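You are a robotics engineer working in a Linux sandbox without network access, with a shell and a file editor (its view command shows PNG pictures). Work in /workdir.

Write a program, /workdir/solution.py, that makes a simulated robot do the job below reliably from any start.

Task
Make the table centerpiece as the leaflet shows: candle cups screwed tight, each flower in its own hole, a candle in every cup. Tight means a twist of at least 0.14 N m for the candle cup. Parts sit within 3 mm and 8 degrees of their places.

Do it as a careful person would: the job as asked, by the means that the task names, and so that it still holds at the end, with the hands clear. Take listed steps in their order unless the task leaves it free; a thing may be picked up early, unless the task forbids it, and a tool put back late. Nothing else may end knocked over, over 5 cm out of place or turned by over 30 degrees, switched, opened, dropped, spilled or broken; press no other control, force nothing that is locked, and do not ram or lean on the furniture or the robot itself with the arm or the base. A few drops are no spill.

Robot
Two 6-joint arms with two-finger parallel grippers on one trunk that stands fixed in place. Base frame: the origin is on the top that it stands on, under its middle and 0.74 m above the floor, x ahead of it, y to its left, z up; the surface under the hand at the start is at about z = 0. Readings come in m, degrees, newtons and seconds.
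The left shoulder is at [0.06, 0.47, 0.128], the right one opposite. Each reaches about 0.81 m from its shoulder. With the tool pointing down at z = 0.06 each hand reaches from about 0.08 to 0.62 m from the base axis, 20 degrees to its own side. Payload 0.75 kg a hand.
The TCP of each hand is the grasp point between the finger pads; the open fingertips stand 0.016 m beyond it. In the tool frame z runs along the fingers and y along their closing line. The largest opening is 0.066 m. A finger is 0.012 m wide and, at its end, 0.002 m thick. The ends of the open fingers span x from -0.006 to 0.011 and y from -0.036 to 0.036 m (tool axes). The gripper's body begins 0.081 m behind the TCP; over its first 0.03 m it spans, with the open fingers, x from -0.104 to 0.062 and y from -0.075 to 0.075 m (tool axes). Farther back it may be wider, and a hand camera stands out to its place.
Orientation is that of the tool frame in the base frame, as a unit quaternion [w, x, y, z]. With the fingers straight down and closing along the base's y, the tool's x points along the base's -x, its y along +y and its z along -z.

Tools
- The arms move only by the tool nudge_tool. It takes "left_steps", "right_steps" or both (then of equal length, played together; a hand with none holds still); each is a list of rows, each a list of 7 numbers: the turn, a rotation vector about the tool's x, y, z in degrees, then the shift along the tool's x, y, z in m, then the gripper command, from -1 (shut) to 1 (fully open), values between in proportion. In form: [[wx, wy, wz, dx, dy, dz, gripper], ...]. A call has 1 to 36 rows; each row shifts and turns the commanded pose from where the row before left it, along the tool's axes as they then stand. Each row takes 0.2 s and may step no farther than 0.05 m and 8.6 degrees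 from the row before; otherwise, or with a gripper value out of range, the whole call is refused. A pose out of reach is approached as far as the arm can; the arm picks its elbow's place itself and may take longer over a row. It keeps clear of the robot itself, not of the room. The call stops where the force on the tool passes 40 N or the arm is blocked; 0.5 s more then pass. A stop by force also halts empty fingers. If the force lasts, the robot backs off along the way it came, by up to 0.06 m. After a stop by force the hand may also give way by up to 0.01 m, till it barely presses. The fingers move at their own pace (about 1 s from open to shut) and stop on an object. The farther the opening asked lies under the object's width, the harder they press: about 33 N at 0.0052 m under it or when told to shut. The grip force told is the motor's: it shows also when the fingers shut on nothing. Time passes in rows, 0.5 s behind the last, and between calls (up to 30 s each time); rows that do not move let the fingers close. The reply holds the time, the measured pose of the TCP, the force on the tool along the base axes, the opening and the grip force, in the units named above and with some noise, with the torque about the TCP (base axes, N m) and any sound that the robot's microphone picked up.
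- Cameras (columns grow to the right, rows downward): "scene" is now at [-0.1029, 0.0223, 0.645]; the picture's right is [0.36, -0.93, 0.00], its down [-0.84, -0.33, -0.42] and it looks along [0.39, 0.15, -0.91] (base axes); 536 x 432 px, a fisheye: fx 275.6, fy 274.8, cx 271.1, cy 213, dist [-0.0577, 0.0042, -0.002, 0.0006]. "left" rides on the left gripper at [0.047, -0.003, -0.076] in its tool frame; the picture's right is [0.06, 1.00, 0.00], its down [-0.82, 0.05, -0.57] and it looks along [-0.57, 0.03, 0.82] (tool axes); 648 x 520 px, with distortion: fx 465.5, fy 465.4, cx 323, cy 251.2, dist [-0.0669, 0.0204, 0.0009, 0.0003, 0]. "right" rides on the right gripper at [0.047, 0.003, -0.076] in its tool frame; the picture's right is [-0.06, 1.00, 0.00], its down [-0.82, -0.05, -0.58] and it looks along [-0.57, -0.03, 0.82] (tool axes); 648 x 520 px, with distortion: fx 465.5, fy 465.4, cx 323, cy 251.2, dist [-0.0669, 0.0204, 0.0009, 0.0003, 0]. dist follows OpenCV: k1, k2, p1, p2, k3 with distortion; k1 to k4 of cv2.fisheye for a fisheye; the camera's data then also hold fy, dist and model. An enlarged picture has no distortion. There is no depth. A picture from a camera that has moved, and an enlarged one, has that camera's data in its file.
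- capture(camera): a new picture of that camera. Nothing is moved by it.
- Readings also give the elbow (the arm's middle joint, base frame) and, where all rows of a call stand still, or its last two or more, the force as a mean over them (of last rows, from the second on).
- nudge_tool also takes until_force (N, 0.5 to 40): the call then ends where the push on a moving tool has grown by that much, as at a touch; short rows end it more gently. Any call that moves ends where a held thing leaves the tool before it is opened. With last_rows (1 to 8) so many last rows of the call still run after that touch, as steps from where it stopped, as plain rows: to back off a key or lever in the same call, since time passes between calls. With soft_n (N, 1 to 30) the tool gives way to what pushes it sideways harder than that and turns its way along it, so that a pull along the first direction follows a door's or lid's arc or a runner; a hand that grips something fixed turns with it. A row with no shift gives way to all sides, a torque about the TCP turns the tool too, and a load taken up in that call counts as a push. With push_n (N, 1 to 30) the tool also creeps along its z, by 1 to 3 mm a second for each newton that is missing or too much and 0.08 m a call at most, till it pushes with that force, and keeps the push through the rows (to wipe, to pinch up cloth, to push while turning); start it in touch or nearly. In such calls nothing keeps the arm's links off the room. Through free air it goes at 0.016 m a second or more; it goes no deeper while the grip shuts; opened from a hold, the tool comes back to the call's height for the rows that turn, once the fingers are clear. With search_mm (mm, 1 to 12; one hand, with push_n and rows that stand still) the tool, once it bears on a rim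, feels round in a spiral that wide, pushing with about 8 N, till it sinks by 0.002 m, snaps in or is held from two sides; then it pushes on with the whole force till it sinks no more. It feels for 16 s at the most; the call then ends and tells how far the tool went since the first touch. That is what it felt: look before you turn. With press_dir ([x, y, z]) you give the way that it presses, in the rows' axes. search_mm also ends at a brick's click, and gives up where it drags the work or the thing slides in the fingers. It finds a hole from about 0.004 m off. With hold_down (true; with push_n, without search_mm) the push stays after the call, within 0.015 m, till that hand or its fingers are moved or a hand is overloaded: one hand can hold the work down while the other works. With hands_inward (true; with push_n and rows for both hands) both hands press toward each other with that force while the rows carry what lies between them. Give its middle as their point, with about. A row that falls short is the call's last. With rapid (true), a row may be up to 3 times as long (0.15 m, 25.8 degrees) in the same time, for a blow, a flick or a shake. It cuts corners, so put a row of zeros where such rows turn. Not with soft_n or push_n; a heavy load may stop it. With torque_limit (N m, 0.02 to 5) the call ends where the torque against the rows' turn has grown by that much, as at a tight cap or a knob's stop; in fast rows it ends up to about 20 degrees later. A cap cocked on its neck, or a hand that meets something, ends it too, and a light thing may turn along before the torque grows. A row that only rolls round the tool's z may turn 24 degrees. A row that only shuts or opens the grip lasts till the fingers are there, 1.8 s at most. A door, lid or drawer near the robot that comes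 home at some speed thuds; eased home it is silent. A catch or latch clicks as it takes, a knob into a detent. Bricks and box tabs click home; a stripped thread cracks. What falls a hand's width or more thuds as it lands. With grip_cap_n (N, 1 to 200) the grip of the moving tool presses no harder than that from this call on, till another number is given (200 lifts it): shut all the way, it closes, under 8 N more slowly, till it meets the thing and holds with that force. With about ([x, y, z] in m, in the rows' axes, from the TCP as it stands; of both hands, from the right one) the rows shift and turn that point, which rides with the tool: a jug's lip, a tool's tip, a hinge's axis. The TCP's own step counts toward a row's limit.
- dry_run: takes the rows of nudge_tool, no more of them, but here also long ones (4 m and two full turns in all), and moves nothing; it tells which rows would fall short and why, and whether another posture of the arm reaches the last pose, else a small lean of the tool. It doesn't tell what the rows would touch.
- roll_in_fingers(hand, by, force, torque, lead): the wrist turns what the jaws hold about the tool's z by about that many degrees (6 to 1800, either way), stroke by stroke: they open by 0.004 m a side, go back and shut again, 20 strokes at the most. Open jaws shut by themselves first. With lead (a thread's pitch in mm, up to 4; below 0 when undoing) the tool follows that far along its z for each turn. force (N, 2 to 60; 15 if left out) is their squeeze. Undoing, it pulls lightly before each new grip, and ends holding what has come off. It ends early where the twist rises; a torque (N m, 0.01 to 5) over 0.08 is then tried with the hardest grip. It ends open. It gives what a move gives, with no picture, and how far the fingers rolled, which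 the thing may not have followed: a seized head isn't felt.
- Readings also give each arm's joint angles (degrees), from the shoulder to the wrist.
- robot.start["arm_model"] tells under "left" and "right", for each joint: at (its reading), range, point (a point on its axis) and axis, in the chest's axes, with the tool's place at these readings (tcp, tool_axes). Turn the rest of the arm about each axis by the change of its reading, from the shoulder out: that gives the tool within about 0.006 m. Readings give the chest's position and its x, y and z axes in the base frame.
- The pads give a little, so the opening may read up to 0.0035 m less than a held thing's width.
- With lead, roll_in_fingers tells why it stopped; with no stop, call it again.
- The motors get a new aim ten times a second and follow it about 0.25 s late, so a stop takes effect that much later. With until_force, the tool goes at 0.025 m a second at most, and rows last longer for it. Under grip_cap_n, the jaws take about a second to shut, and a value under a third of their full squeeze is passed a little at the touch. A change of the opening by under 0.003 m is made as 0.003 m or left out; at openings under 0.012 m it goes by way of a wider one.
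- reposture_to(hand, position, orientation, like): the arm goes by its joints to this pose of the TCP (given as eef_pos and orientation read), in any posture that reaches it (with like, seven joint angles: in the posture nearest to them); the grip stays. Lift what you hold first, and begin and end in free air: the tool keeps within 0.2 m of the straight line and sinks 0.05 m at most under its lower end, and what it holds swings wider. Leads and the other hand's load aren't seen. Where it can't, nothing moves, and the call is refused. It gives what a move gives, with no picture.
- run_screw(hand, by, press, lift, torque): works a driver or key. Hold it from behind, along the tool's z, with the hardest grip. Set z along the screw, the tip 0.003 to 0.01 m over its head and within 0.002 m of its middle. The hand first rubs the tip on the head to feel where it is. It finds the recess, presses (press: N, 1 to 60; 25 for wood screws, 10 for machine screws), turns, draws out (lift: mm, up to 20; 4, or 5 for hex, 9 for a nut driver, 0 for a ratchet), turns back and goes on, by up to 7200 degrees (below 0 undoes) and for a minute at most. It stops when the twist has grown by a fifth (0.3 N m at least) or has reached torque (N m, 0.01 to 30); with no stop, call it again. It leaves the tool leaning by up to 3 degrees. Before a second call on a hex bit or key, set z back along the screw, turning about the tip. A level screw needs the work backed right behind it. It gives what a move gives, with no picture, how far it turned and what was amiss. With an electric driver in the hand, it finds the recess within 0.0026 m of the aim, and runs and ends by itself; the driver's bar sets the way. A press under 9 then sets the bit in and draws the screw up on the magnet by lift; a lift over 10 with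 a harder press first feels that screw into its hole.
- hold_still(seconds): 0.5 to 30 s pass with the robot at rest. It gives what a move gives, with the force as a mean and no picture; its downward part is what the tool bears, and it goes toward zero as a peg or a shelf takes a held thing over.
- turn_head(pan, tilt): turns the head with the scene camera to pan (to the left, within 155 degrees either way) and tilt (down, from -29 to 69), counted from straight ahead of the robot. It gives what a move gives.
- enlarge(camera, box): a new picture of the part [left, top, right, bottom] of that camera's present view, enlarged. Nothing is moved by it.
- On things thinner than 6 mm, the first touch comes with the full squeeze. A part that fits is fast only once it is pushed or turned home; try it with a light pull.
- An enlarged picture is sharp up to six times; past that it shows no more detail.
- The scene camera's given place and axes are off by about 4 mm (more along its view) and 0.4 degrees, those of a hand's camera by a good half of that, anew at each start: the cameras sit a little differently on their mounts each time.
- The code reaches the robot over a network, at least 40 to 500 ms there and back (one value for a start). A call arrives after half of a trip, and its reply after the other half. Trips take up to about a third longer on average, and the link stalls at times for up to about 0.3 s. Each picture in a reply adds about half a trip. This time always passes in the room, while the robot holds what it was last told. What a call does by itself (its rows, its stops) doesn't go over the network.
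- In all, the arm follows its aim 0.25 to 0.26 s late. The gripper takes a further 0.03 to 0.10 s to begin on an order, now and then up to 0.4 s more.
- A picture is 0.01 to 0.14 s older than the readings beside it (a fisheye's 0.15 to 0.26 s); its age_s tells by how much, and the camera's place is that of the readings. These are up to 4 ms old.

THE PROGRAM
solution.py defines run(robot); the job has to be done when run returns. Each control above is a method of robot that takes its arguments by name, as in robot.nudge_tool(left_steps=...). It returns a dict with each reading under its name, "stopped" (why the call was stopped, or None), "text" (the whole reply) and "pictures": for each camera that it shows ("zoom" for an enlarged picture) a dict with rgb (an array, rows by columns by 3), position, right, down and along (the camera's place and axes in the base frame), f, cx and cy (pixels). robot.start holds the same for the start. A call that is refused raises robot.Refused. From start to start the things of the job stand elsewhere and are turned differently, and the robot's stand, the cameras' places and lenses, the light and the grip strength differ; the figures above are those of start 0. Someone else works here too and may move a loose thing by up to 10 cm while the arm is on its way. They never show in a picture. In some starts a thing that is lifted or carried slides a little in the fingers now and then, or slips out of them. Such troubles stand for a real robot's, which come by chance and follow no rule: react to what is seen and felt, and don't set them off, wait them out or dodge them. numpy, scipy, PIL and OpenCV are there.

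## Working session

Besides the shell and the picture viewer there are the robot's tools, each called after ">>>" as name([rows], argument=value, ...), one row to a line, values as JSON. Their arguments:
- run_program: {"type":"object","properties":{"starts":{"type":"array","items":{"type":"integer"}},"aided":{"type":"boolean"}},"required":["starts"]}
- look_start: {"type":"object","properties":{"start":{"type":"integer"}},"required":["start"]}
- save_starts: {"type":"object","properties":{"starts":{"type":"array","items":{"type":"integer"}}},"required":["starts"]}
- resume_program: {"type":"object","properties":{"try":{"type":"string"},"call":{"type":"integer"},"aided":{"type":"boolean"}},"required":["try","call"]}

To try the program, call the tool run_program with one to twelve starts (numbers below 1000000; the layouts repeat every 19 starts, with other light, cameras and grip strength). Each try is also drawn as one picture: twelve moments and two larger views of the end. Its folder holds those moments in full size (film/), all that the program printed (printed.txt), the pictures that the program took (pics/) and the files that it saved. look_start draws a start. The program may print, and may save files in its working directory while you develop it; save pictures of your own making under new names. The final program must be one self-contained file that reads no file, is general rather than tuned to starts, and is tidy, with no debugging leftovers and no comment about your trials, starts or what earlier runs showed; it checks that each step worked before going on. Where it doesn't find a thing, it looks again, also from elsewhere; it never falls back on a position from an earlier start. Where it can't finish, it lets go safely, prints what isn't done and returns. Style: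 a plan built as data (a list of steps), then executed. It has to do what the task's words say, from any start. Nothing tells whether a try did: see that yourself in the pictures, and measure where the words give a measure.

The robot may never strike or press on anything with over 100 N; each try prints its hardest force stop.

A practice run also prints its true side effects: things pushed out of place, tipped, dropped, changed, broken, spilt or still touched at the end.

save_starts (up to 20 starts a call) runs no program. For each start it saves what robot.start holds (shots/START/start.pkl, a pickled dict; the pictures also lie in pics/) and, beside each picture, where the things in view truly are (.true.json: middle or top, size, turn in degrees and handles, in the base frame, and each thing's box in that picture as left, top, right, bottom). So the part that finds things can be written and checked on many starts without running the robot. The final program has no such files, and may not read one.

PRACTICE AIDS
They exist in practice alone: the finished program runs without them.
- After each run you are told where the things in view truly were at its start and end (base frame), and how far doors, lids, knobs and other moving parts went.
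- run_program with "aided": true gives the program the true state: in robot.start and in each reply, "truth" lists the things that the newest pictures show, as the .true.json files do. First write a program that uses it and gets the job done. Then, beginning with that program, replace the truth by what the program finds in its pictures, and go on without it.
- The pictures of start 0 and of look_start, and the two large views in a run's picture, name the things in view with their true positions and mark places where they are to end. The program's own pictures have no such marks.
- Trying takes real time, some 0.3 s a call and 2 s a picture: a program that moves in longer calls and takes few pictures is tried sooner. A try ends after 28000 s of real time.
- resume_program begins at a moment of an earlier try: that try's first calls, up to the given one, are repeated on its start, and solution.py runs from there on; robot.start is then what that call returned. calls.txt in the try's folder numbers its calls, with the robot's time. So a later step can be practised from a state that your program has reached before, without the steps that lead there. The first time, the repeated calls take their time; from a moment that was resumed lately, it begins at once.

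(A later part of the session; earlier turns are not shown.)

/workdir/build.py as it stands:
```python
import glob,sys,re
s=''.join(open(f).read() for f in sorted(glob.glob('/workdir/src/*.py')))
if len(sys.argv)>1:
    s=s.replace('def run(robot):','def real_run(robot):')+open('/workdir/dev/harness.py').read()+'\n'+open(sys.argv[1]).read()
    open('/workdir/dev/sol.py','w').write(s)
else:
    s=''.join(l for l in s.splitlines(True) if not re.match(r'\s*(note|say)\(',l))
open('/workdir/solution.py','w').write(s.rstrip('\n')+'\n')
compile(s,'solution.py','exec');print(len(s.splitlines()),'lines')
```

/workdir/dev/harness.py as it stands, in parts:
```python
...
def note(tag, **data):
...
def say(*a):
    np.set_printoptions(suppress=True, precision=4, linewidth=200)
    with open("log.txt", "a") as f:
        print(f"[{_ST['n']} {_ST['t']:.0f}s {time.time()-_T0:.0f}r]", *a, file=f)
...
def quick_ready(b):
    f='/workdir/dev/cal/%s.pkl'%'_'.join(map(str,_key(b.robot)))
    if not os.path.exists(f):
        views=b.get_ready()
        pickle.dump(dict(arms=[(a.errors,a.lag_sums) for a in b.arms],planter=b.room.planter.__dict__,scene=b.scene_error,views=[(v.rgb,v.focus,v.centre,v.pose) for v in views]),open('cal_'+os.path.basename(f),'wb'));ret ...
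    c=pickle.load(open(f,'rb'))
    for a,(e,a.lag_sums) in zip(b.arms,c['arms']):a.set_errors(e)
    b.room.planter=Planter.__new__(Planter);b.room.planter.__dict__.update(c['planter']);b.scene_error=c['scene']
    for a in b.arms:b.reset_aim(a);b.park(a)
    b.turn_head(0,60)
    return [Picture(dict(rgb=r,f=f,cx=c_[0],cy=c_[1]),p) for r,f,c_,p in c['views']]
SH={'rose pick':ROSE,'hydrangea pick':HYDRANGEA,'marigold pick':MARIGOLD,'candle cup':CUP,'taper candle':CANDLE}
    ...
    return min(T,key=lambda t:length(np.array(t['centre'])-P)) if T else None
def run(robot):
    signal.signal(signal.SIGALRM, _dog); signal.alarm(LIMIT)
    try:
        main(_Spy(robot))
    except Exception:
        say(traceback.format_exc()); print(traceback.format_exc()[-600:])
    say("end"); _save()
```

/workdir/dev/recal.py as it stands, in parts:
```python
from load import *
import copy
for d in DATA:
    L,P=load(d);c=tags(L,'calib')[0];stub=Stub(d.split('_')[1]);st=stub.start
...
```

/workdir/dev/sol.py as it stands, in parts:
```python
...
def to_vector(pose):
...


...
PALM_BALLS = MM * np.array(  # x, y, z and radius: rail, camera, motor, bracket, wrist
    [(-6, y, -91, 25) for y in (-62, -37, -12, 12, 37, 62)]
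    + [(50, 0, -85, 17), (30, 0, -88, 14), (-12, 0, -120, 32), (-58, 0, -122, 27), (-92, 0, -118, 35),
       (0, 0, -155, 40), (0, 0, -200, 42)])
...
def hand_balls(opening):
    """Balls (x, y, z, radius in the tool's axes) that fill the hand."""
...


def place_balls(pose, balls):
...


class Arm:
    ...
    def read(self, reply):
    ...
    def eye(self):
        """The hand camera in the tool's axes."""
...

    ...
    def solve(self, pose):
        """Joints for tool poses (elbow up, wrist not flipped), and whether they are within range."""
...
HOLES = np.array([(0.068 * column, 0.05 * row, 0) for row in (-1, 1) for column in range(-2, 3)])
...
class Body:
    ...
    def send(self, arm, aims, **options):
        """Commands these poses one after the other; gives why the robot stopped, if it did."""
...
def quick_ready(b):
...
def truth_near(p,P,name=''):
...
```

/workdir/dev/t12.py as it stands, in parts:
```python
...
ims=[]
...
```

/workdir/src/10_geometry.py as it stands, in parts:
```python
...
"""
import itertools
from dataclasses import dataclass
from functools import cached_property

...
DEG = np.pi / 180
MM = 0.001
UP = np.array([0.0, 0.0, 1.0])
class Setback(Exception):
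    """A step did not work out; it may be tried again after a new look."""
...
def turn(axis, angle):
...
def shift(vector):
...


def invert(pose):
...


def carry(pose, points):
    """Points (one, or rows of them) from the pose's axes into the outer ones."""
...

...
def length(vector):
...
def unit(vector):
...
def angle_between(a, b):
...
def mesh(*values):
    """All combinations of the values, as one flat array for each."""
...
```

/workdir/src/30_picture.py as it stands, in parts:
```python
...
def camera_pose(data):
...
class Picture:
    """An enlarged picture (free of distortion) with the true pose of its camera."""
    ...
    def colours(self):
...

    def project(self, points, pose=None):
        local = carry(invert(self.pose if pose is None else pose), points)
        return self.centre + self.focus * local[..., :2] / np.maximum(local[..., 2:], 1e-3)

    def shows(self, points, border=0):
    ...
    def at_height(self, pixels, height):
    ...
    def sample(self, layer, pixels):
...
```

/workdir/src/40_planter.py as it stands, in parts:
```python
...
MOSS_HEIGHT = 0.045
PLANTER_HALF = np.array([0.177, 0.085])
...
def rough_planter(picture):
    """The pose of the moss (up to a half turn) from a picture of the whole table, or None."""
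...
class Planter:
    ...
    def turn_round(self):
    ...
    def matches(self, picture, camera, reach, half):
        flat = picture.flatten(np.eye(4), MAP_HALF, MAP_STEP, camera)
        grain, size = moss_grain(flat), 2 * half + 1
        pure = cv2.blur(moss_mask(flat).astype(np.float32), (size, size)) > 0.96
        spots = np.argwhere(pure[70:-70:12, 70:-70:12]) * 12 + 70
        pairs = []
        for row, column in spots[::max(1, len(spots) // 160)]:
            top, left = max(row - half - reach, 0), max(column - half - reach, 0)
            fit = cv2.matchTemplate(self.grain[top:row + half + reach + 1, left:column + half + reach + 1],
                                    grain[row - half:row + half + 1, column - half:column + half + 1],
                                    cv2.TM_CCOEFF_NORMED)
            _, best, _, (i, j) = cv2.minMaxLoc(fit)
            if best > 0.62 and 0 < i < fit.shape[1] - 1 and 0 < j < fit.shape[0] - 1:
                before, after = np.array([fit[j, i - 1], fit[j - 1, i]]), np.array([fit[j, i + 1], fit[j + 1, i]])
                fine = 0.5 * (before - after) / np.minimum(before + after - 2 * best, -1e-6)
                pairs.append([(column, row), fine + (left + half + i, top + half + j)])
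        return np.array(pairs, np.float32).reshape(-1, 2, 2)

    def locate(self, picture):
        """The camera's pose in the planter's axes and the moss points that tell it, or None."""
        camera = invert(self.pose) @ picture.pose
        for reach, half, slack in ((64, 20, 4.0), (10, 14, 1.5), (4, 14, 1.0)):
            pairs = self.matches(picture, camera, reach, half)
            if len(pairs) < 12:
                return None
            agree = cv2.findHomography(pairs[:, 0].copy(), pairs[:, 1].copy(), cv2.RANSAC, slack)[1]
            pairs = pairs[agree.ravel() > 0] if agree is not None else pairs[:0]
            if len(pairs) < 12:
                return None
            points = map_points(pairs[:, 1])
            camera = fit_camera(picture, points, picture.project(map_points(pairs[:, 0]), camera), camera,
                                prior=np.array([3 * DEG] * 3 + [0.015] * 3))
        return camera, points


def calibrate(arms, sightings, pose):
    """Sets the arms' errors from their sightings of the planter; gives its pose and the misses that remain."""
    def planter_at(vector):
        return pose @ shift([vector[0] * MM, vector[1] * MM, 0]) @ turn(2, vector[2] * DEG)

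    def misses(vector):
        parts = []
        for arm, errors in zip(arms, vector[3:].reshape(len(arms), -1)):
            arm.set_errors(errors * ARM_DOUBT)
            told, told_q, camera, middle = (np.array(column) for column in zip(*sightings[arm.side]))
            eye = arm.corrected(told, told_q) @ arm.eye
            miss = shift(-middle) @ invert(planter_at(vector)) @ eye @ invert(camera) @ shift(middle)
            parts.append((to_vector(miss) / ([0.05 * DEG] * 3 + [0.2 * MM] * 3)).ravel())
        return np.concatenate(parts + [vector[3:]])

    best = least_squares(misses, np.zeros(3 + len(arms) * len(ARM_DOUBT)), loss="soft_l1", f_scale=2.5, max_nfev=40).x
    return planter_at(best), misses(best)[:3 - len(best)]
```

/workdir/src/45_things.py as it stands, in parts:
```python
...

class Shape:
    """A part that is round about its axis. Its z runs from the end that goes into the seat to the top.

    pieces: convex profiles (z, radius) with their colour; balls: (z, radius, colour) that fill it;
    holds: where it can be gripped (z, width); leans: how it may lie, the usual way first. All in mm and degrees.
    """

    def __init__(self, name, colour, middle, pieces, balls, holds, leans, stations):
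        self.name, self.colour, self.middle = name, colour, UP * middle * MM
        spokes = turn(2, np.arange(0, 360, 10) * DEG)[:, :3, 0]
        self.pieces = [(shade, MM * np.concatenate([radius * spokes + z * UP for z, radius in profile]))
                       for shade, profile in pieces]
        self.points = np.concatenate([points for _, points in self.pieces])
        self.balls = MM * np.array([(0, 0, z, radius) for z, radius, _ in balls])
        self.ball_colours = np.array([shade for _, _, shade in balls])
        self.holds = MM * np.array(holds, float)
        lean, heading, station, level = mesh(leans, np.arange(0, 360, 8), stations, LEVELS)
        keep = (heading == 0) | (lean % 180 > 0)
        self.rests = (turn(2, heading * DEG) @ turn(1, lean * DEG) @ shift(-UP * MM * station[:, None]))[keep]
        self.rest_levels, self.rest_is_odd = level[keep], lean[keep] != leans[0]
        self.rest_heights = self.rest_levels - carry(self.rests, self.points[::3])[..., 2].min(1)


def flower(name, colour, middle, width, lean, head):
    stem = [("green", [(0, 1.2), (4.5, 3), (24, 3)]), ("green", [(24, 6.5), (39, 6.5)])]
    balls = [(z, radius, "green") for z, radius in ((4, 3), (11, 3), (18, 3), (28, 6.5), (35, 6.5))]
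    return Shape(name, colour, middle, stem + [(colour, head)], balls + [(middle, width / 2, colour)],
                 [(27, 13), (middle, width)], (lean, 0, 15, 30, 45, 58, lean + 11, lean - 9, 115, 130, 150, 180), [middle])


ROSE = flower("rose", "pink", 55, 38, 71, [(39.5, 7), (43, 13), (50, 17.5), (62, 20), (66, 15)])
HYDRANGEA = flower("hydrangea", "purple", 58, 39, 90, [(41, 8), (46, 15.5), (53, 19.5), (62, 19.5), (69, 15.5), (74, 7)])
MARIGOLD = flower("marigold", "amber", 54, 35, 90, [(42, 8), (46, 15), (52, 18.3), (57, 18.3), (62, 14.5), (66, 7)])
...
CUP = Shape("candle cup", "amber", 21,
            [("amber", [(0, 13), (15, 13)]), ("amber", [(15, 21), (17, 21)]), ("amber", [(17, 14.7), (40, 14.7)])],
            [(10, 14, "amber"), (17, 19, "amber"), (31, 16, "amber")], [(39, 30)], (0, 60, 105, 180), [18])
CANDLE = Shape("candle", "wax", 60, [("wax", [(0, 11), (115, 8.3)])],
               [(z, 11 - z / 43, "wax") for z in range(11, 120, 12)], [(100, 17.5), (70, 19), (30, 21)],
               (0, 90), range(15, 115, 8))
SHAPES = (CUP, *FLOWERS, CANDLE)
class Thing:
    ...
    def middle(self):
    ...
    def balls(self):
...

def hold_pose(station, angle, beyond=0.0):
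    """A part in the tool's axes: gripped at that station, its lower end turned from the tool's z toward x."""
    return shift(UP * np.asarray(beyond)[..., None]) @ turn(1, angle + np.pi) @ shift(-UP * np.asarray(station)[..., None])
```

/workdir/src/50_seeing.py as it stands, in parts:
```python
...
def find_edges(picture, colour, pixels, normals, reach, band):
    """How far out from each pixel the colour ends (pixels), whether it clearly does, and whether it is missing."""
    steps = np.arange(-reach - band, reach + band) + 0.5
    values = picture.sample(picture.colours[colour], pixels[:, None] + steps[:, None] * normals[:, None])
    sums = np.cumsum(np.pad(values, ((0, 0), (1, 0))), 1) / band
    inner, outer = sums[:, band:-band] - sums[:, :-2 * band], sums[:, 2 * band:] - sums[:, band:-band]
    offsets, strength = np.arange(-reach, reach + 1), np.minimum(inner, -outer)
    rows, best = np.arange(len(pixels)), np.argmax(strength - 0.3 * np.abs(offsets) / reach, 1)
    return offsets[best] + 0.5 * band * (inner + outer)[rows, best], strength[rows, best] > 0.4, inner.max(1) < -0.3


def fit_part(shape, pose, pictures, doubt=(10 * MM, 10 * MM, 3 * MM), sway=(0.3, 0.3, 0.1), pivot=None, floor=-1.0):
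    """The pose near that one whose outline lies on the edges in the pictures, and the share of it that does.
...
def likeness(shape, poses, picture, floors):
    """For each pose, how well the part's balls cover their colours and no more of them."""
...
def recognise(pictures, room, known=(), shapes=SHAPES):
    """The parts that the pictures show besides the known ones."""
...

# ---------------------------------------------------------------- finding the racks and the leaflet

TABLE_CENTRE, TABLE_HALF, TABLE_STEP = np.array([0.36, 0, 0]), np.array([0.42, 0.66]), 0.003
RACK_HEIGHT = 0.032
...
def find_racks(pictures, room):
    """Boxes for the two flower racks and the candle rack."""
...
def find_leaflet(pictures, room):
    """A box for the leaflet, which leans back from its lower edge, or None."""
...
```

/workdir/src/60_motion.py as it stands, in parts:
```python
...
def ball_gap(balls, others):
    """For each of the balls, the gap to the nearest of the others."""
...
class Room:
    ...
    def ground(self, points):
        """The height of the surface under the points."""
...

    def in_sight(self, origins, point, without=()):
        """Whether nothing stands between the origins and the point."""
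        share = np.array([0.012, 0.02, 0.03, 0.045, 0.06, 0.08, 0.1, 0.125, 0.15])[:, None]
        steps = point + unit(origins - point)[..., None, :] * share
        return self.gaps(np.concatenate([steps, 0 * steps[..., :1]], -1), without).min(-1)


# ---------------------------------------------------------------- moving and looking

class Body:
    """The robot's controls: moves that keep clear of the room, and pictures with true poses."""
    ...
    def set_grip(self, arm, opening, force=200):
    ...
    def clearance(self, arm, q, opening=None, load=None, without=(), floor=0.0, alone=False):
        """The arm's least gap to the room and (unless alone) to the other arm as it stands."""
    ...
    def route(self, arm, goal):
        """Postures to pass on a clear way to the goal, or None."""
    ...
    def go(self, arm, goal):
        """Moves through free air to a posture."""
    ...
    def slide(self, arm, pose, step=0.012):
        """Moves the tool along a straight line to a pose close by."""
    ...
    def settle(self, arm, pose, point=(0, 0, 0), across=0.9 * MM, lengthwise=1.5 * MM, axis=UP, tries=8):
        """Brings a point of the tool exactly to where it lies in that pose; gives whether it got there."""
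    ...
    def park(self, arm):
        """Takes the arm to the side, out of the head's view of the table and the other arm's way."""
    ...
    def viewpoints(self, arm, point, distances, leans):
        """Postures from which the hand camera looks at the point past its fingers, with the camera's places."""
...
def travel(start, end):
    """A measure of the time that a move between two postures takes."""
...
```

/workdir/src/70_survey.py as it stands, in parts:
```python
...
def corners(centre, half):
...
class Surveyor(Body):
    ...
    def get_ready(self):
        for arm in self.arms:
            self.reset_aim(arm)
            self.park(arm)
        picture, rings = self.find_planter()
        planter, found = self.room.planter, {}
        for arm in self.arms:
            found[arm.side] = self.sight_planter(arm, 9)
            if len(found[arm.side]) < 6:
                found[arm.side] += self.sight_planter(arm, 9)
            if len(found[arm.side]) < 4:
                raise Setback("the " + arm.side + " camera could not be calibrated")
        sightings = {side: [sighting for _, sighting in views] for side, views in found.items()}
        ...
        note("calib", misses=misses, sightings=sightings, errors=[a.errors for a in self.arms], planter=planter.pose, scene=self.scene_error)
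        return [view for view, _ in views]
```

```bash
cd /workdir
python3 - <<'EOF'
s=open('src/50_seeing.py').read()
s=s.replace('''    values = picture.sample(picture.colours[colour], pixels[:, None] + steps[:, None] * normals[:, None])
    sums = np.cumsum(np.pad(values, ((0, 0), (1, 0))), 1) / band
''','''    lines = np.clip(pixels[:, None] + steps[:, None] * normals[:, None], 0, picture.size - 1)
    values = picture.sample(picture.colours[colour], lines)
    sums = np.cumsum(np.pad(np.where(values == 0, -1, values), ((0, 0), (1, 0))), 1) / band
''').replace("strength[rows, best] > 0.4, inner.max(1) < -0.3","strength[rows, best] > 0.4, values[:, :reach].mean(1) < -0.6")
s=s.replace('''

# ---------------------------------------------------------------- finding the racks''','''

def fit_held(shape, hold, pictures):
    """A part in the fingers (it and the pictures in the tool's axes), which may have slid or swung: pose and quality."""
    x, z, swing = mesh(*[np.arange(-12, 13, 4) * MM] * 2, np.arange(-90, 91, 6) * DEG)
    poses = shift(np.stack([x, 0 * x, z], 1)) @ turn(1, swing) @ hold
    scores = sum(likeness(shape, poses, picture, -1) for picture in pictures) - 0.15 * np.abs(swing) - 6 * np.hypot(x, z)
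    pivot = UP * np.clip(invert(hold)[2, 3], 0, shape.points[:, 2].max())
    near, far = (fit_part(shape, pose, pictures, (2.5 * MM, MM, 2.5 * MM), (0.15, 0.06, 0.15), pivot)
                 for pose in (hold, poses[np.argmax(scores)]))
    return far if far[1] > near[1] + 0.08 else near


# ---------------------------------------------------------------- finding the racks''')
open('src/50_seeing.py','w').write(s)

s=open('src/30_picture.py').read()
s=s.replace('''    def project(self''','''    def within(self, frame):
        """The same picture with its camera's pose told in the frame's axes."""
        other = copy.copy(self)
        other.pose = invert(frame) @ self.pose
        return other

    def project(self''')
open('src/30_picture.py','w').write(s)
s=open('src/10_geometry.py').read()
s=s.replace("import itertools","import copy\nimport itertools")
open('src/10_geometry.py','w').write(s)

s=open('src/40_planter.py').read()
s=s.replace('''        spots = np.argwhere(pure[70:-70:12, 70:-70:12]) * 12 + 70
''','''        spots = np.argwhere(pure[70:-70:8, 60:-60:8]) * 8 + [70, 60]
''')
s=s.replace('''        return camera, points

''','''        return camera, points

    def follow(self, picture):
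        """Sets the pose to where the picture shows the moss; gives whether it does."""
        located = self.locate(picture)
        if located is None:
            return False
        camera, points = located
        seen = carry(invert(self.pose), picture.at_height(picture.project(points, camera), MOSS_HEIGHT))
        before, after = ((spots - spots.mean(0)) @ [1, 1j, 0] for spots in (points, seen))
        swing = np.angle(np.vdot(before, after) + 0.002)
        self.pose = self.pose @ shift(seen.mean(0)) @ turn(2, swing) @ shift(-points.mean(0))
        return True

    def bare_wall(self, picture, side):
        """How much of the place for a bow on that long wall the picture shows bare, and how much red."""
        x, z = np.meshgrid(np.arange(-0.02, 0.021, 0.002), np.arange(-0.026, -0.013, 0.002))
        points = carry(self.pose, np.stack([x, 0 * x + side * (PLANTER_HALF[1] - 0.002), z], -1))
        if side * unit(picture.origin - points[0, 0]) @ self.pose[:3, 1] < 0.25 or not picture.shows(points).all():
            return 0, 0
        return [np.mean(picture.sample(picture.colours[colour], picture.project(points)) > 0) for colour in ("wax", "pink")]

''')
open('src/40_planter.py','w').write(s)

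s=open('src/45_things.py').read()
s=s.replace("    holds: where it can be gripped (z, width); leans:","    grips: (z, width, depth beyond the TCP, angles for hold_pose); leans:")
s=s.replace("pieces, balls, holds, leans, stations):","pieces, balls, grips, leans, stations):")
s=s.replace("        self.holds = MM * np.array(holds, float)\n",'''        self.grips = [Grip(hold_pose(z * MM, angle * DEG, beyond * MM), width * MM, z * MM, angle)
                      for z, width, beyond, angles in grips for angle in angles]
''')
s=s.replace('''class Shape:''','''def hold_pose(station, angle, beyond):
    """A part in the tool's axes: gripped at that station, its lower end turned from the tool's z toward x."""
    return shift(UP * beyond) @ turn(1, angle + np.pi) @ shift(-UP * station)


@dataclass(eq=False)
class Grip:
    hold: np.ndarray
    width: float
    station: float
    angle: float


class Shape:''')
s=s[:s.index('\n\ndef hold_pose(station, angle, beyond=0.0)')]+'\n'
s=s.replace('''                 [(27, 13), (middle, width)], (lean''','''                 [(25, 13, 8, (-140, -115, -90, 90, 115, 140, 180)),
                  (middle + 3 * (lean < 90), width + 1, 3, (-110, -90, -70, -45, -20, 0, 20, 28, 45, 70, 90, 110))],
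                 (lean''')
s=s.replace("[(39, 30)], (0, 60","[(31, 30, 8, (-30, -15, 0, 15, 30)), (29, 30, 5, (-110, -90, 90, 110)), (7, 26, 9, (-90, 90, 180))],\n            (0, 60")
s=s.replace("[(100, 17.5), (70, 19), (30, 21)],","\n               [(100, 17.5, 2, (-90, -65, -45, -30, -15, 0, 10, 90)), (55, 19.5, 6, (-110, -90, -65, 65, 90, 110))],").replace('range(11, 120, 12)], \n','range(11, 120, 12)],\n')
open('src/45_things.py','w').write(s)

s=open('src/60_motion.py').read()
a=s.index("    def in_sight(");b=s.index("\n\n# ---------------------------------------------------------------- moving and looking")
s=s[:a]+'''    def in_sight(self, origins, points, without=()):
        """By how much the lines from the points toward the origins miss everything."""
        steps = points[..., None, :] + unit(origins - points)[..., None, :] * np.arange(0.024, 0.2, 0.012)[:, None]
        return self.gaps(np.concatenate([steps, 0 * steps[..., :1]], -1), without).min(-1)
'''+s[b:]
open('src/60_motion.py','w').write(s)

s=open('src/70_survey.py').read()
s=s.replace('''        return [view for view, _ in views]
''','''        self.map_table()
        self.find_bow([picture] + [view for view, _ in views])

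    def find_bow(self, pictures):
        """Turns the planter's axes so that the bow lies toward -y."""
        planter = self.room.planter
        for side in (None, 1, -1, 1, -1):
            if side is not None:
                wall = carry(planter.pose, [0, side * (PLANTER_HALF[1] + 0.008), -0.02])
                pictures += self.look_at(wall, 1, leans=(25, 40), facing=side * planter.pose[:3, 1])
            front, back = (np.max([planter.bare_wall(picture, wall) for picture in pictures], 0) for wall in (-1, 1))
            votes = [(wall[1] > 0.25 and wall[0] < 0.7) - 2 * (wall[0] > 0.9) for wall in np.array([front, back]).tolist()]
            say("bow", front, back, votes)
            if votes[0] != votes[1]:
                if votes[1] > votes[0]:
                    planter.turn_round()
                return
        raise Setback("the bow was not found")

    def track_planter(self):
        """Finds the planter again in the head's view; what is seated goes with it."""
        planter, before = self.room.planter, self.room.planter.pose
        if not planter.follow(self.picture(points=carry(before, corners(0, [0.21, 0.12, 0])))):
            pose = rough_planter(self.picture(points=corners([0.3, 0, 0], [0.3, 0.42, 0])))
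            if pose is not None:
                planter.pose = pose @ turn(2, np.pi * (pose[:3, 0] @ before[:3, 0] < 0))
                if not planter.follow(self.picture(points=carry(pose, corners(0, [0.21, 0.12, 0])))):
                    planter.pose = before if length(pose[:3, 3] - before[:3, 3]) < 0.02 else planter.pose
        self.carry_seated(before)

    def carry_seated(self, before):
        for thing in self.seated():
            thing.pose = self.room.planter.pose @ invert(before) @ thing.pose

    def seated(self):
        return [thing for thing in self.room.things if thing.seat]

    def loose(self, shape=None):
        return [thing for thing in self.room.things if not thing.seat and not thing.holder and shape in (None, thing.shape)]

    def map_table(self):
        """Maps the table anew from the head's view, with the arms out of the way."""
        room = self.room
        for arm in self.arms:
            self.park(arm)
        self.track_planter()
        tiles = [self.picture(points=corners([x, y, 0], [0.19, 0.23, 0])) for x in (0.14, 0.48) for y in (0.42, 0, -0.42)]
        leaflet = find_leaflet(tiles, room)
        room.racks, room.leaflet = find_racks(tiles, room), [leaflet] if leaflet else room.leaflet
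        room.unknown = [] if room.leaflet else room.unknown[-1:]
        room.things = [thing for thing in room.things if thing.seat or thing.holder]
        room.things += recognise(tiles, room, room.things)

    def look_at(self, point, count, arms=None, leans=(8, 22, 36), facing=None, half=0.07):
        """Up to that many pictures of the point by a hand camera, from directions well apart."""
        pictures, near = [], [thing for thing in self.room.things if length(thing.middle - point) < 0.03]
        for arm in sorted(arms or self.arms, key=lambda arm: length(arm.shoulder - point)):
            if arm.held or len(pictures) == count:
                continue
            q, eyes = self.viewpoints(arm, point, (0.22, 0.28), DEG * np.array(leans))
            if not len(q):
                continue
            costs = 3 * arm.strain(q) + 100 * np.clip(0.02 - self.room.in_sight(eyes, point, near), 0, 0.03)
            costs[self.clearance(arm, q, floor=0.05) < 0.015] = np.inf
            if facing is not None:
                costs[unit(eyes - point) @ facing < 0.33] = np.inf
            for _ in range(count + 2):
                apart = np.min([angle_between(eyes - point, seen.origin - point) for seen in pictures] or [0 * costs + 1], 0)
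                ranks = costs + 0.5 * travel(arm.q, q) + 12 * np.maximum(38 * DEG - apart, 0) + self.chance.uniform(0, 0.4, len(q))
                best = np.argmin(np.where(apart > 15 * DEG, ranks, np.inf))
                if len(pictures) == count or not np.isfinite(costs[best]) or apart[best] <= 15 * DEG:
                    break
                costs[best] = np.inf
                if self.route(arm, q[best]) is not None:
                    self.go(arm, q[best])
                    pictures.append(self.picture(arm, corners(point, [half, half, 0.03])))
            if len(pictures) < count:
                self.park(arm)
        return pictures

    def study(self, thing, arm):
        """Looks closely at a part and mends the map round it; gives the part as it truly lies, and the pictures."""
        point, room = thing.middle, self.room
        self.park(self.other(arm))
        pictures = self.look_at(point, 2, [arm])
        if len(pictures) < 2:
            raise Setback("no good view of the " + thing.shape.name)
        old = self.loose()
        found = [new for new in recognise(pictures, room, self.seated())
                 if all(picture.shows(new.middle, 20) for picture in pictures)]
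        for other in old:
            if other is thing or any(new.shape.colour == other.shape.colour and length(new.middle - other.middle) < 0.035 for new in found):
                room.things.remove(other)
        room.things += found
        found = [new for new in found if new.shape is thing.shape and not new.seat]
        if not found:
            raise Setback("the " + thing.shape.name + " is not where it seemed to be")
        return min(found, key=lambda new: length(new.middle - point)), pictures

    def search(self, shape):
        """Looks for such a part with the hand cameras, first where the head cannot see."""
        x, y = mesh(np.arange(0.02, 0.7, 0.025), np.arange(-0.6, 0.61, 0.025))
        spots = np.stack([x, y, 0 * x], 1)
        spots[:, 2] = self.room.ground(spots) + 0.02
        spots = spots[self.room.gaps(np.pad(spots, ((0, 0), (0, 1)))) > 0.008]
        wanted = 1.0 + 30 * (self.room.in_sight(camera_pose(self.scene_lens)[:3, 3], spots) < 0.012)
        wanted *= self.chance.uniform(0.7, 1.3, len(spots))
        nearby = length(spots[:, None] - spots) < 0.09
        for _ in range(16):
            best = np.argmax(nearby @ wanted * (wanted > 0))
            for picture in self.look_at(spots[best], 1, half=0.16):
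                wanted[picture.shows(spots, 30) & (self.room.in_sight(picture.origin, spots) > 0.012)] = 0
                self.room.things += recognise([picture], self.room, self.seated() + self.loose(shape), [shape])
            wanted[nearby[best]] *= 0.2
            if self.loose(shape) or not wanted.any():
                return
''')
open('src/70_survey.py','w').write(s)
EOF
cat > src/80_handling.py <<'EOF'


# ---------------------------------------------------------------- picking up and passing on

SPINS = turn(2, np.arange(0, 360, 15) * DEG)
APPROACH = 0.06
LEEWAY = 0.016  # how much wider than a part the fingers open round it


def backed(pose, distance=APPROACH):
    return pose @ shift(-UP * distance)


def raised(pose, height):
    return shift(UP * height) @ pose


def reachable(arm, *stages):
    """Joints for the first of these stacks of tool poses, whether the arm can go through them all, and its strain."""
    solved = [arm.solve(stage) for stage in stages]
    q = solved[0][0]
    ok = np.all([fine & (np.abs(other - q).max(-1) < 50 * DEG) for other, fine in solved], 0)
    return q, ok, np.max([arm.strain(other) for other, _ in solved], 0)


def hands_apart(hold, width, grip):
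    """For each spin about the part's axis: a cost for a second hand to take it by that grip (infinite if it can't)."""
    taker = hold @ SPINS @ invert(grip.hold)
    fingers, room = len(hand_balls(0)) - len(PALM_BALLS), []
    for giver_pose, giver_width, taker_pose, taker_width in (
            (np.eye(4), width, taker, grip.width + LEEWAY), (np.eye(4), width, backed(taker, 0.02), grip.width + LEEWAY),
            (np.eye(4), width + 0.01, taker, grip.width), (backed(np.eye(4), 0.02), width + 0.01, taker, grip.width)):
        gaps = ball_gap(place_balls(taker_pose, hand_balls(taker_width)), place_balls(giver_pose, hand_balls(giver_width)))
        room.append(np.minimum(gaps[:, :fingers].min(1) / 0.008, (gaps[:, fingers:].min(1) - 0.015) / 0.035))
    room = np.min(room, 0)
    return np.where((room > 0.25) & (taker[:, 2, 2] < 0.1), 1 - np.minimum(room, 1), np.inf)


@cache
def pass_costs(shape):
    """What it costs to pass the part from each of its grips to each other."""
    return 1 + np.array([[hands_apart(a.hold, a.width, b).min() for b in shape.grips] for a in shape.grips])


class Handler(Surveyor):
    """Picks parts up, measures them in the fingers, passes them from hand to hand and lays them down."""

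    def ways_to_take(self, arm, thing):
        """Ways to pick the part up as it lies: cost, index of the grip and the tool's pose."""
        ways = []
        for index, grip in enumerate(thing.shape.grips):
            poses = thing.pose @ SPINS @ invert(grip.hold)
            q, ok, strain = reachable(arm, poses, backed(poses), raised(poses, 0.05))
            ok &= poses[:, 2, 2] < -0.55
            if ok.any():
                poses, opening = poses[ok], grip.width + LEEWAY
                gap = np.min([self.clearance(arm, arm.solve(backed(poses, back))[0], opening, without=[thing], floor=-0.003, alone=True)
                              for back in (0, 0.02, APPROACH)], 0)
                costs = (strain[ok] + 1.5 * (1 + poses[:, 2, 2]) + 3 * poses[:, 2, 1] ** 2 + 0.03 * np.abs(q[ok, 5])
                         + 2 * np.clip(1 - gap / 0.007, 0, None) ** 2)
                ways += [(cost, index, pose) for cost, pose in zip(costs[gap > -MM], poses[gap > -MM])]
        return ways

    def shut_on(self, arm, thing, grip):
        """Shuts the fingers and makes sure that the part is between them."""
        hold = invert(arm.pose) @ thing.pose
        self.set_grip(arm, 0, thing.shape.squeeze)
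        say("shut", arm.side, thing.shape.name, grip.station, grip.angle, "w", arm.opening, "off", (carry(hold, UP * grip.station) - carry(grip.hold, UP * grip.station)) * 1e3)
        if not max(grip.width - 0.011, 0.003) < arm.opening < grip.width + 0.006:
            self.set_grip(arm, grip.width + LEEWAY)
            raise Setback("the fingers missed the " + thing.shape.name)
        if not thing.holder:
            hold = invert(arm.pose) @ thing.pose
            hold = shift([0, -carry(hold, UP * grip.station)[1], 0]) @ hold
        arm.held, arm.hold, thing.holder = thing, hold, arm

    def let_go(self, arm, extra=LEEWAY):
        thing = arm.held
        if thing.holder is arm:
            thing.pose, thing.holder = arm.pose @ arm.hold, None
        arm.held = arm.hold = None
        self.set_grip(arm, arm.opening + extra)

    def close_in(self, arm, pose, point):
        """Brings the open fingers from before a part round it."""
        self.slide(arm, backed(pose, 0.028))
        self.settle(arm, backed(pose, 0.028), point, MM, 4 * MM, pose[:3, 2], tries=4)
        self.slide(arm, pose, 0.007)
        self.settle(arm, pose, point, 1.2 * MM, 1.5 * MM, pose[:3, 2], tries=4)
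        if length(carry(arm.pose, point) - carry(pose, point)) > 5 * MM:
            raise Setback("the fingers did not get round the part")

    def pick_up(self, arm, thing, grip, pose, pictures):
        self.park(self.other(arm))
        self.set_grip(arm, grip.width + LEEWAY)
        self.go(arm, arm.solve(backed(pose))[0])
        last = self.picture(arm, carry(thing.pose, corners(thing.shape.middle, [0.03, 0.03, 0.045])))
        floor = self.room.ground(thing.middle[None])[0] - 0.002
        alone, quality = fit_part(thing.shape, thing.pose, [last], [2 * MM] * 3, [0.03] * 3, floor=floor)
        say("hover", round(quality, 2), round(thing.quality, 2), (carry(alone, thing.shape.middle) - thing.middle) * 1e3)
        note("fit", pose=alone, shape=thing.shape.name, pics=[last.n])
        if quality < 0.3 or length(carry(alone, thing.shape.middle) - thing.middle) > 4 * MM:
            raise Setback("the " + thing.shape.name + " has been moved")
        self.close_in(arm, pose, carry(grip.hold, UP * grip.station))
        self.shut_on(arm, thing, grip)
        self.slide(arm, raised(arm.pose, 0.05))
        self.measure(arm)

    def measure(self, arm, witness=None):
        """Measures how the part lies in the fingers, by the arm's own camera and a witness arm's."""
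        thing = arm.held
        box = carry(arm.pose @ arm.hold, thing.shape.points[::9]) + corners(0, 0.014)[:, None]
        pictures = [self.picture(eye, box.reshape(-1, 3)) for eye in (arm, witness) if eye]
        hold, quality = fit_held(thing.shape, arm.hold, [picture.within(arm.pose) for picture in pictures])
        note("fit", pose=arm.pose @ hold, shape=thing.shape.name, pics=[p.n for p in pictures])
        say("measure", arm.side, len(pictures), "q", round(quality, 2), "tip moved", (hold[:3, 3] - arm.hold[:3, 3]) * 1e3, "axis", hold[:3, 2], "w", arm.opening, truth_error(pictures[0], thing.shape, arm.pose @ hold))
        if quality < 0.3:
            raise Setback("the " + thing.shape.name + " is not seen in the fingers")
        moved, arm.hold = length(hold[:3, 3] - arm.hold[:3, 3]), hold
        return moved

    def meeting(self, giver, grip):
        """A posture in which the giver can offer its part, and the taker's spin about that part."""
        taker, count = self.other(giver), 6000
        costs = hands_apart(giver.hold, giver.opening, grip)
        if not np.isfinite(costs).any():
            raise Setback("the hands cannot meet")
        spins = self.chance.choice(np.flatnonzero(costs < costs.min() + 0.4), count)
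        offers = shift(self.chance.uniform([0.17, -0.14, 0.15], [0.42, 0.14, 0.3], (count, 3)))
        offers[:, :3, :3] = Rotation.from_quat(self.chance.normal(size=(count, 4))).as_matrix()
        takes = offers @ giver.hold @ SPINS[spins] @ invert(grip.hold)
        (q, ok, strain), (taker_q, taker_ok, taker_strain) = (
            reachable(arm, poses, backed(poses, APPROACH + 0.01)) for arm, poses in ((giver, offers), (taker, takes)))
        costs = (costs[spins] + 2 * (strain + taker_strain) + 0.08 * (travel(giver.q, q) + travel(taker.q, taker_q))
                 + 3 * offers[:, 2, 3] + 0.5 * (offers[:, 2, 2] + takes[:, 2, 2]))
        for index in sorted(np.flatnonzero(ok & taker_ok), key=costs.__getitem__)[:60]:
            own, others = giver.balls(q[index]), taker.balls(taker_q[index], grip.width + LEEWAY)
            waiting = taker.balls(taker.solve(backed(takes[index]))[0], grip.width + LEEWAY)
            links = min(ball_gap(own[-9:], others).min(), ball_gap(others[-9:], own).min())
            if min(self.room.gaps(np.concatenate([own, others, waiting]), floor=0.04).min(), links) > 0.025:
                return q[index], SPINS[spins[index]]
        raise Setback("no place was found for the hands to meet")

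    def hand_over(self, giver, grip):
        taker, thing = self.other(giver), giver.held
        offer, spin = self.meeting(giver, grip)
        if self.route(giver, offer) is None:
            self.park(taker)
        self.go(giver, offer)
        self.set_grip(taker, grip.width + LEEWAY)
        self.go(taker, taker.solve(backed(giver.pose @ giver.hold @ spin @ invert(grip.hold)))[0])
        self.measure(giver, taker)
        thing.pose = giver.pose @ giver.hold
        pose = thing.pose @ spin @ invert(grip.hold)
        if not reachable(taker, pose, taker.pose)[1] or hands_apart(giver.hold @ spin, giver.opening, grip)[0] > 1:
            raise Setback("the " + thing.shape.name + " has shifted in the fingers")
        self.close_in(taker, pose, carry(grip.hold, UP * grip.station))
        self.shut_on(taker, thing, grip)
        self.let_go(giver, 0.01)
        self.slide(giver, backed(giver.pose), 0.008)
        self.measure(taker, giver)
        return taker
EOF
sed -i 's/from functools import cached_property/from functools import cache, cached_property/' src/10_geometry.py
sed -i 's/^        self.name, self.colour, self.middle = name, colour, UP \* middle \* MM/&\n        self.squeeze = 12/' src/45_things.py
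python3 - <<'EOF'
s=open('/workdir/dev/harness.py').read()
s=s.replace("        views=b.get_ready()\n","        b.get_ready();views=[]\n").replace("'wb'));return views","'wb'));return")
a=s.index("    return [Picture(dict(rgb=r");b=s.index("SH={")
s=s[:a]+"    b.map_table();b.find_bow([b.picture(points=carry(b.room.planter.pose,corners(0,[.19,.1,.03])))]+[Picture(dict(rgb=r,f=f,cx=c_[0],cy=c_[1]),p) for r,f,c_,p in c['views']])\n"+s[b:]
s=s.replace("def run(robot):",'''def truth_error(p,shape,pose):
    T=[t for t in p.truth or [] if SH.get(t['name']) is shape]
    if not T:return ''
    t=min(T,key=lambda t:length(np.array(t['centre'])-pose[:3,3]))
    return 'TRUTH d%s tilt %d/%.1f'%(((carry(pose,UP*t['size'][2]/2)-t['centre'])*1e3).round(1),t['tilt'],np.arccos(pose[2,2])/DEG)
def run(robot):''')
s=s.replace("np.set_printoptions(suppress=True, precision=4","np.set_printoptions(suppress=True, precision=3")
open('/workdir/dev/harness.py','w').write(s)
EOF
python3 build.py dev/exp4.py; cd dev; cat > t15.py <<'EOF'
from load import *
for S in (ROSE,HYDRANGEA,CUP,CANDLE):
    t=time.time();C=pass_costs(S);print(S.name,round(time.time()-t,1))
    for g,row in zip(S.grips,C):
        if S is not HYDRANGEA or g.station<.03:print('%3d %4d'%(g.station*1e3,g.angle),''.join('.' if not np.isfinite(c) else str(int((c-1)*10)) for c in row))
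EOF
python3 t15.py
```

```text
1555 lines
rose 0.6
 25 -140 .......200000000000
 25 -115 .......000000000000
 25  -90 .......000000000000
 25   90 .......000003000000
 25  115 .......000000000000
 25  140 .......000000000000
 25  180 ........2000000000.
 58 -110 200000.....4165....
 58  -90 0000002............
 58  -70 0000000............
 58  -45 0000000............
 58  -20 00000005..........5
 58    0 00030003..........3
 58   20 00000005..........5
 58   28 00000005..........6
 58   45 0020000............
 58   70 0000000............
 58   90 0000000............
 58  110 000000.....5366....
hydrangea 0.6
 25 -140 .......200000000000
 25 -115 .......000000000000
 25  -90 .......000000000000
 25   90 .......000003000000
 25  115 .......000000000000
 25  140 .......000000000000
 25  180 ........2000000000.
candle cup 0.2
 31  -30 .........200
 31  -15 .....3..3200
 31    0 .....4..3250
 31   15 .....5..5230
 31   30 .....7..6200
 29 -110 .4467.......
 29  -90 .........516
 29   90 ..........42
 29  110 .4466.......
  7  -90 11222.6.....
  7   90 00530.15....
  7  180 00000.64....
candle 0.3
100  -90 ........002100
100  -65 ........002100
100  -45 ........001100
100  -30 ........002.00
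100  -15 ........00..00
100    0 ........00..10
100   10 ........00..00
100   90 ........001100
 55 -110 00000000......
 55  -90 00000000......
 55  -65 0000...0......
 55   65 000....0......
 55   90 00000000......
 55  110 00000000......
```

```bash
cd /workdir; cat > src/85_fitting.py <<'EOF'


# ---------------------------------------------------------------- fitting the parts

@dataclass(eq=False)
class Seat:
    """Where a part belongs: its lower end in the planter's axes, and how high above that it begins to enter."""
    shape: Shape
    place: np.ndarray
    depth: float


class Fitter(Handler):
    """Brings parts to their seats."""

    def seat_pose(self, seat):
        return self.room.planter.pose @ shift(seat.place)

    def way_to_seat(self, arm, hold, width, seat):
        """The cost of the best way to seat a part held like that (infinite if there is none), and its spin."""
        poses = self.seat_pose(seat) @ SPINS @ invert(hold)
        heights = (0, seat.depth + 0.02, seat.depth + 0.05)
        q, ok, strain = reachable(arm, *(raised(poses, height) for height in (-0.004, *heights)))
        costs = np.full(len(SPINS), np.inf)
        if ok.any():
            gap = np.min([self.clearance(arm, arm.solve(raised(poses[ok], height))[0], width + 0.008, alone=True)
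                          for height in heights], 0)
            costs[ok] = np.where(gap > 0, 1.5 * strain[ok] + 0.03 * np.abs(q[ok, 5]) + 2 * np.clip(1 - gap / 0.007, 0, 1) ** 2, np.inf)
        return costs.min(), SPINS[np.argmin(costs)]

    def costs_to_seat(self, seat):
        """For each arm and grip: what it costs from there to get the part seated."""
        shape = seat.shape
        costs = np.array([[self.way_to_seat(arm, grip.hold, grip.width, seat)[0] + 0.01 * abs(grip.angle)
                           if grip in shape.seating_grips else np.inf for grip in shape.grips] for arm in self.arms])
        for _ in range(3):
            costs = np.minimum(costs, (pass_costs(shape) + costs[::-1, None]).min(-1))
        return costs

    def fetch(self, seat):
        """Picks up the part that is easiest to bring to the seat; gives the arm that holds it."""
        if not self.loose(seat.shape):
            self.search(seat.shape)
        onward = self.costs_to_seat(seat)

        def best_way(thing):
            return min(((cost + min(onward[number, index], 8), arm, index, pose) for number, arm in enumerate(self.arms)
                        for cost, index, pose in self.ways_to_take(arm, thing)), key=lambda way: way[0], default=(20, None))

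        ways = [(best_way(thing), thing) for thing in self.loose(seat.shape)]
        if not ways:
            raise Setback("no " + seat.shape.name + " was found")
        way, thing = min(ways, key=lambda pair: pair[0][0] - 3 * pair[1].quality)
        thing, pictures = self.study(thing, way[1] or min(self.arms, key=lambda arm: length(arm.shoulder - thing.middle)))
        way = best_way(thing)
        if way[1] is None:
            raise Setback("the " + seat.shape.name + " cannot be reached")
        cost, arm, index, pose = way
        say("pick", seat.shape.name, thing.middle, "tilt", round(np.arccos(thing.pose[2, 2]) / DEG), "q", round(thing.quality, 2), arm.side, "cost", round(cost, 2), round(onward[self.arms.index(arm), index], 2), "tool z", pose[:3, 2], truth_error(pictures[1], thing.shape, thing.pose))
        self.pick_up(arm, thing, seat.shape.grips[index], pose, pictures)
        return arm

    def pass_on(self, arm, seat):
        onward = self.costs_to_seat(seat)[1 - self.arms.index(arm)]
        costs = [cost + hands_apart(arm.hold, arm.opening, grip).min() for cost, grip in zip(onward, seat.shape.grips)]
        return self.hand_over(arm, seat.shape.grips[int(np.argmin(costs))])
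EOF
python3 - <<'EOF'
s=open('/workdir/src/45_things.py').read()
s=s.replace("        lean, heading, station, level = mesh","        self.seating_grips = [grip for grip in self.grips if self.can_seat(grip.hold, 0)]\n        lean, heading, station, level = mesh")
s=s.replace("pieces, balls, grips, leans, stations):","pieces, balls, grips, seating, leans, stations):")
s=s.replace("        self.squeeze = 12\n","        self.squeeze, self.seating = 12, seating\n")
s=s.replace("[..., 2].min(1)\n","""[..., 2].min(1)

    def can_seat(self, hold, slack):
        \"\"\"Whether it is held high enough, and at an angle at which the hand camera sees its lower end.\"\"\"
        lowest, least, most = self.seating
        return invert(hold)[2, 3] > lowest * MM and least - slack <= np.arctan2(-hold[0, 2], -hold[2, 2]) / DEG <= most + slack
""")
s=s.replace("                 (lean, 0, 15","                 (45, 15, 30), (lean, 0, 15").replace("            (0, 60, 105","            (30, -32, 32), (0, 60, 105").replace("               (0, 90), range","               (85, -67, 12), (0, 90), range")
open('/workdir/src/45_things.py','w').write(s)
EOF
cat > dev/exp8.py <<'EOF'
LIMIT=900
def main(robot):
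    b=Fitter(robot);quick_ready(b);room=b.room
    def rec(tag,a):say(tag,'tip',(carry(invert(b.room.planter.pose),(a.pose@a.hold)[:3,3])-seat.place*[1,1,0])*1e3,'aimdz',round((a.aim[2,3]-a.told[2,3])*1e3,1),'w',a.opening,'F',a.force)
    shape={0:ROSE,1:HYDRANGEA,2:MARIGOLD}[int(robot.start['pictures']['scene']['f']*100)%3]
    seat=Seat(shape,HOLES[1]-UP*.024,.024)
    arm=b.fetch(seat)
    for k in range(3):
        if shape.can_seat(arm.hold,8) and np.isfinite(b.way_to_seat(arm,arm.hold,arm.opening,seat)[0]):break
        arm=b.pass_on(arm,seat)
    b.park(b.other(arm));c,spin=b.way_to_seat(arm,arm.hold,arm.opening,seat);G=lambda h:raised(b.seat_pose(seat)@spin@invert(arm.hold),h)
    b.go(arm,arm.solve(G(.075))[0]);p0=room.planter.pose;say(room.planter.follow(b.picture(arm)),to_vector(invert(p0)@room.planter.pose)*1e3)
    pt=arm.hold[:3,3]
    b.slide(arm,G(.032));say(b.settle(arm,G(.032),pt,lengthwise=3*MM));rec('above',arm)
    look=lambda:say(truth_near(b.picture(arm,corners(b.seat_pose(seat)[:3,3]+UP*.04,[.03,.03,.03])),b.seat_pose(seat)[:3,3],'pick'))
    look()
    for k in range(20):
        miss=carry(G(0),pt)-carry(arm.pose,pt)
        b.send(arm,[shift([miss[0]*.3,miss[1]*.3,-.002])@arm.aim]);rec('down',arm)
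        if k==7:look()
    look();b.send(arm,[shift([0,0,.005])@arm.aim]);b.let_go(arm,.01);b.slide(arm,raised(arm.pose,.06));look()
EOF
python3 build.py dev/exp8.py
```

```text
1614 lines
```

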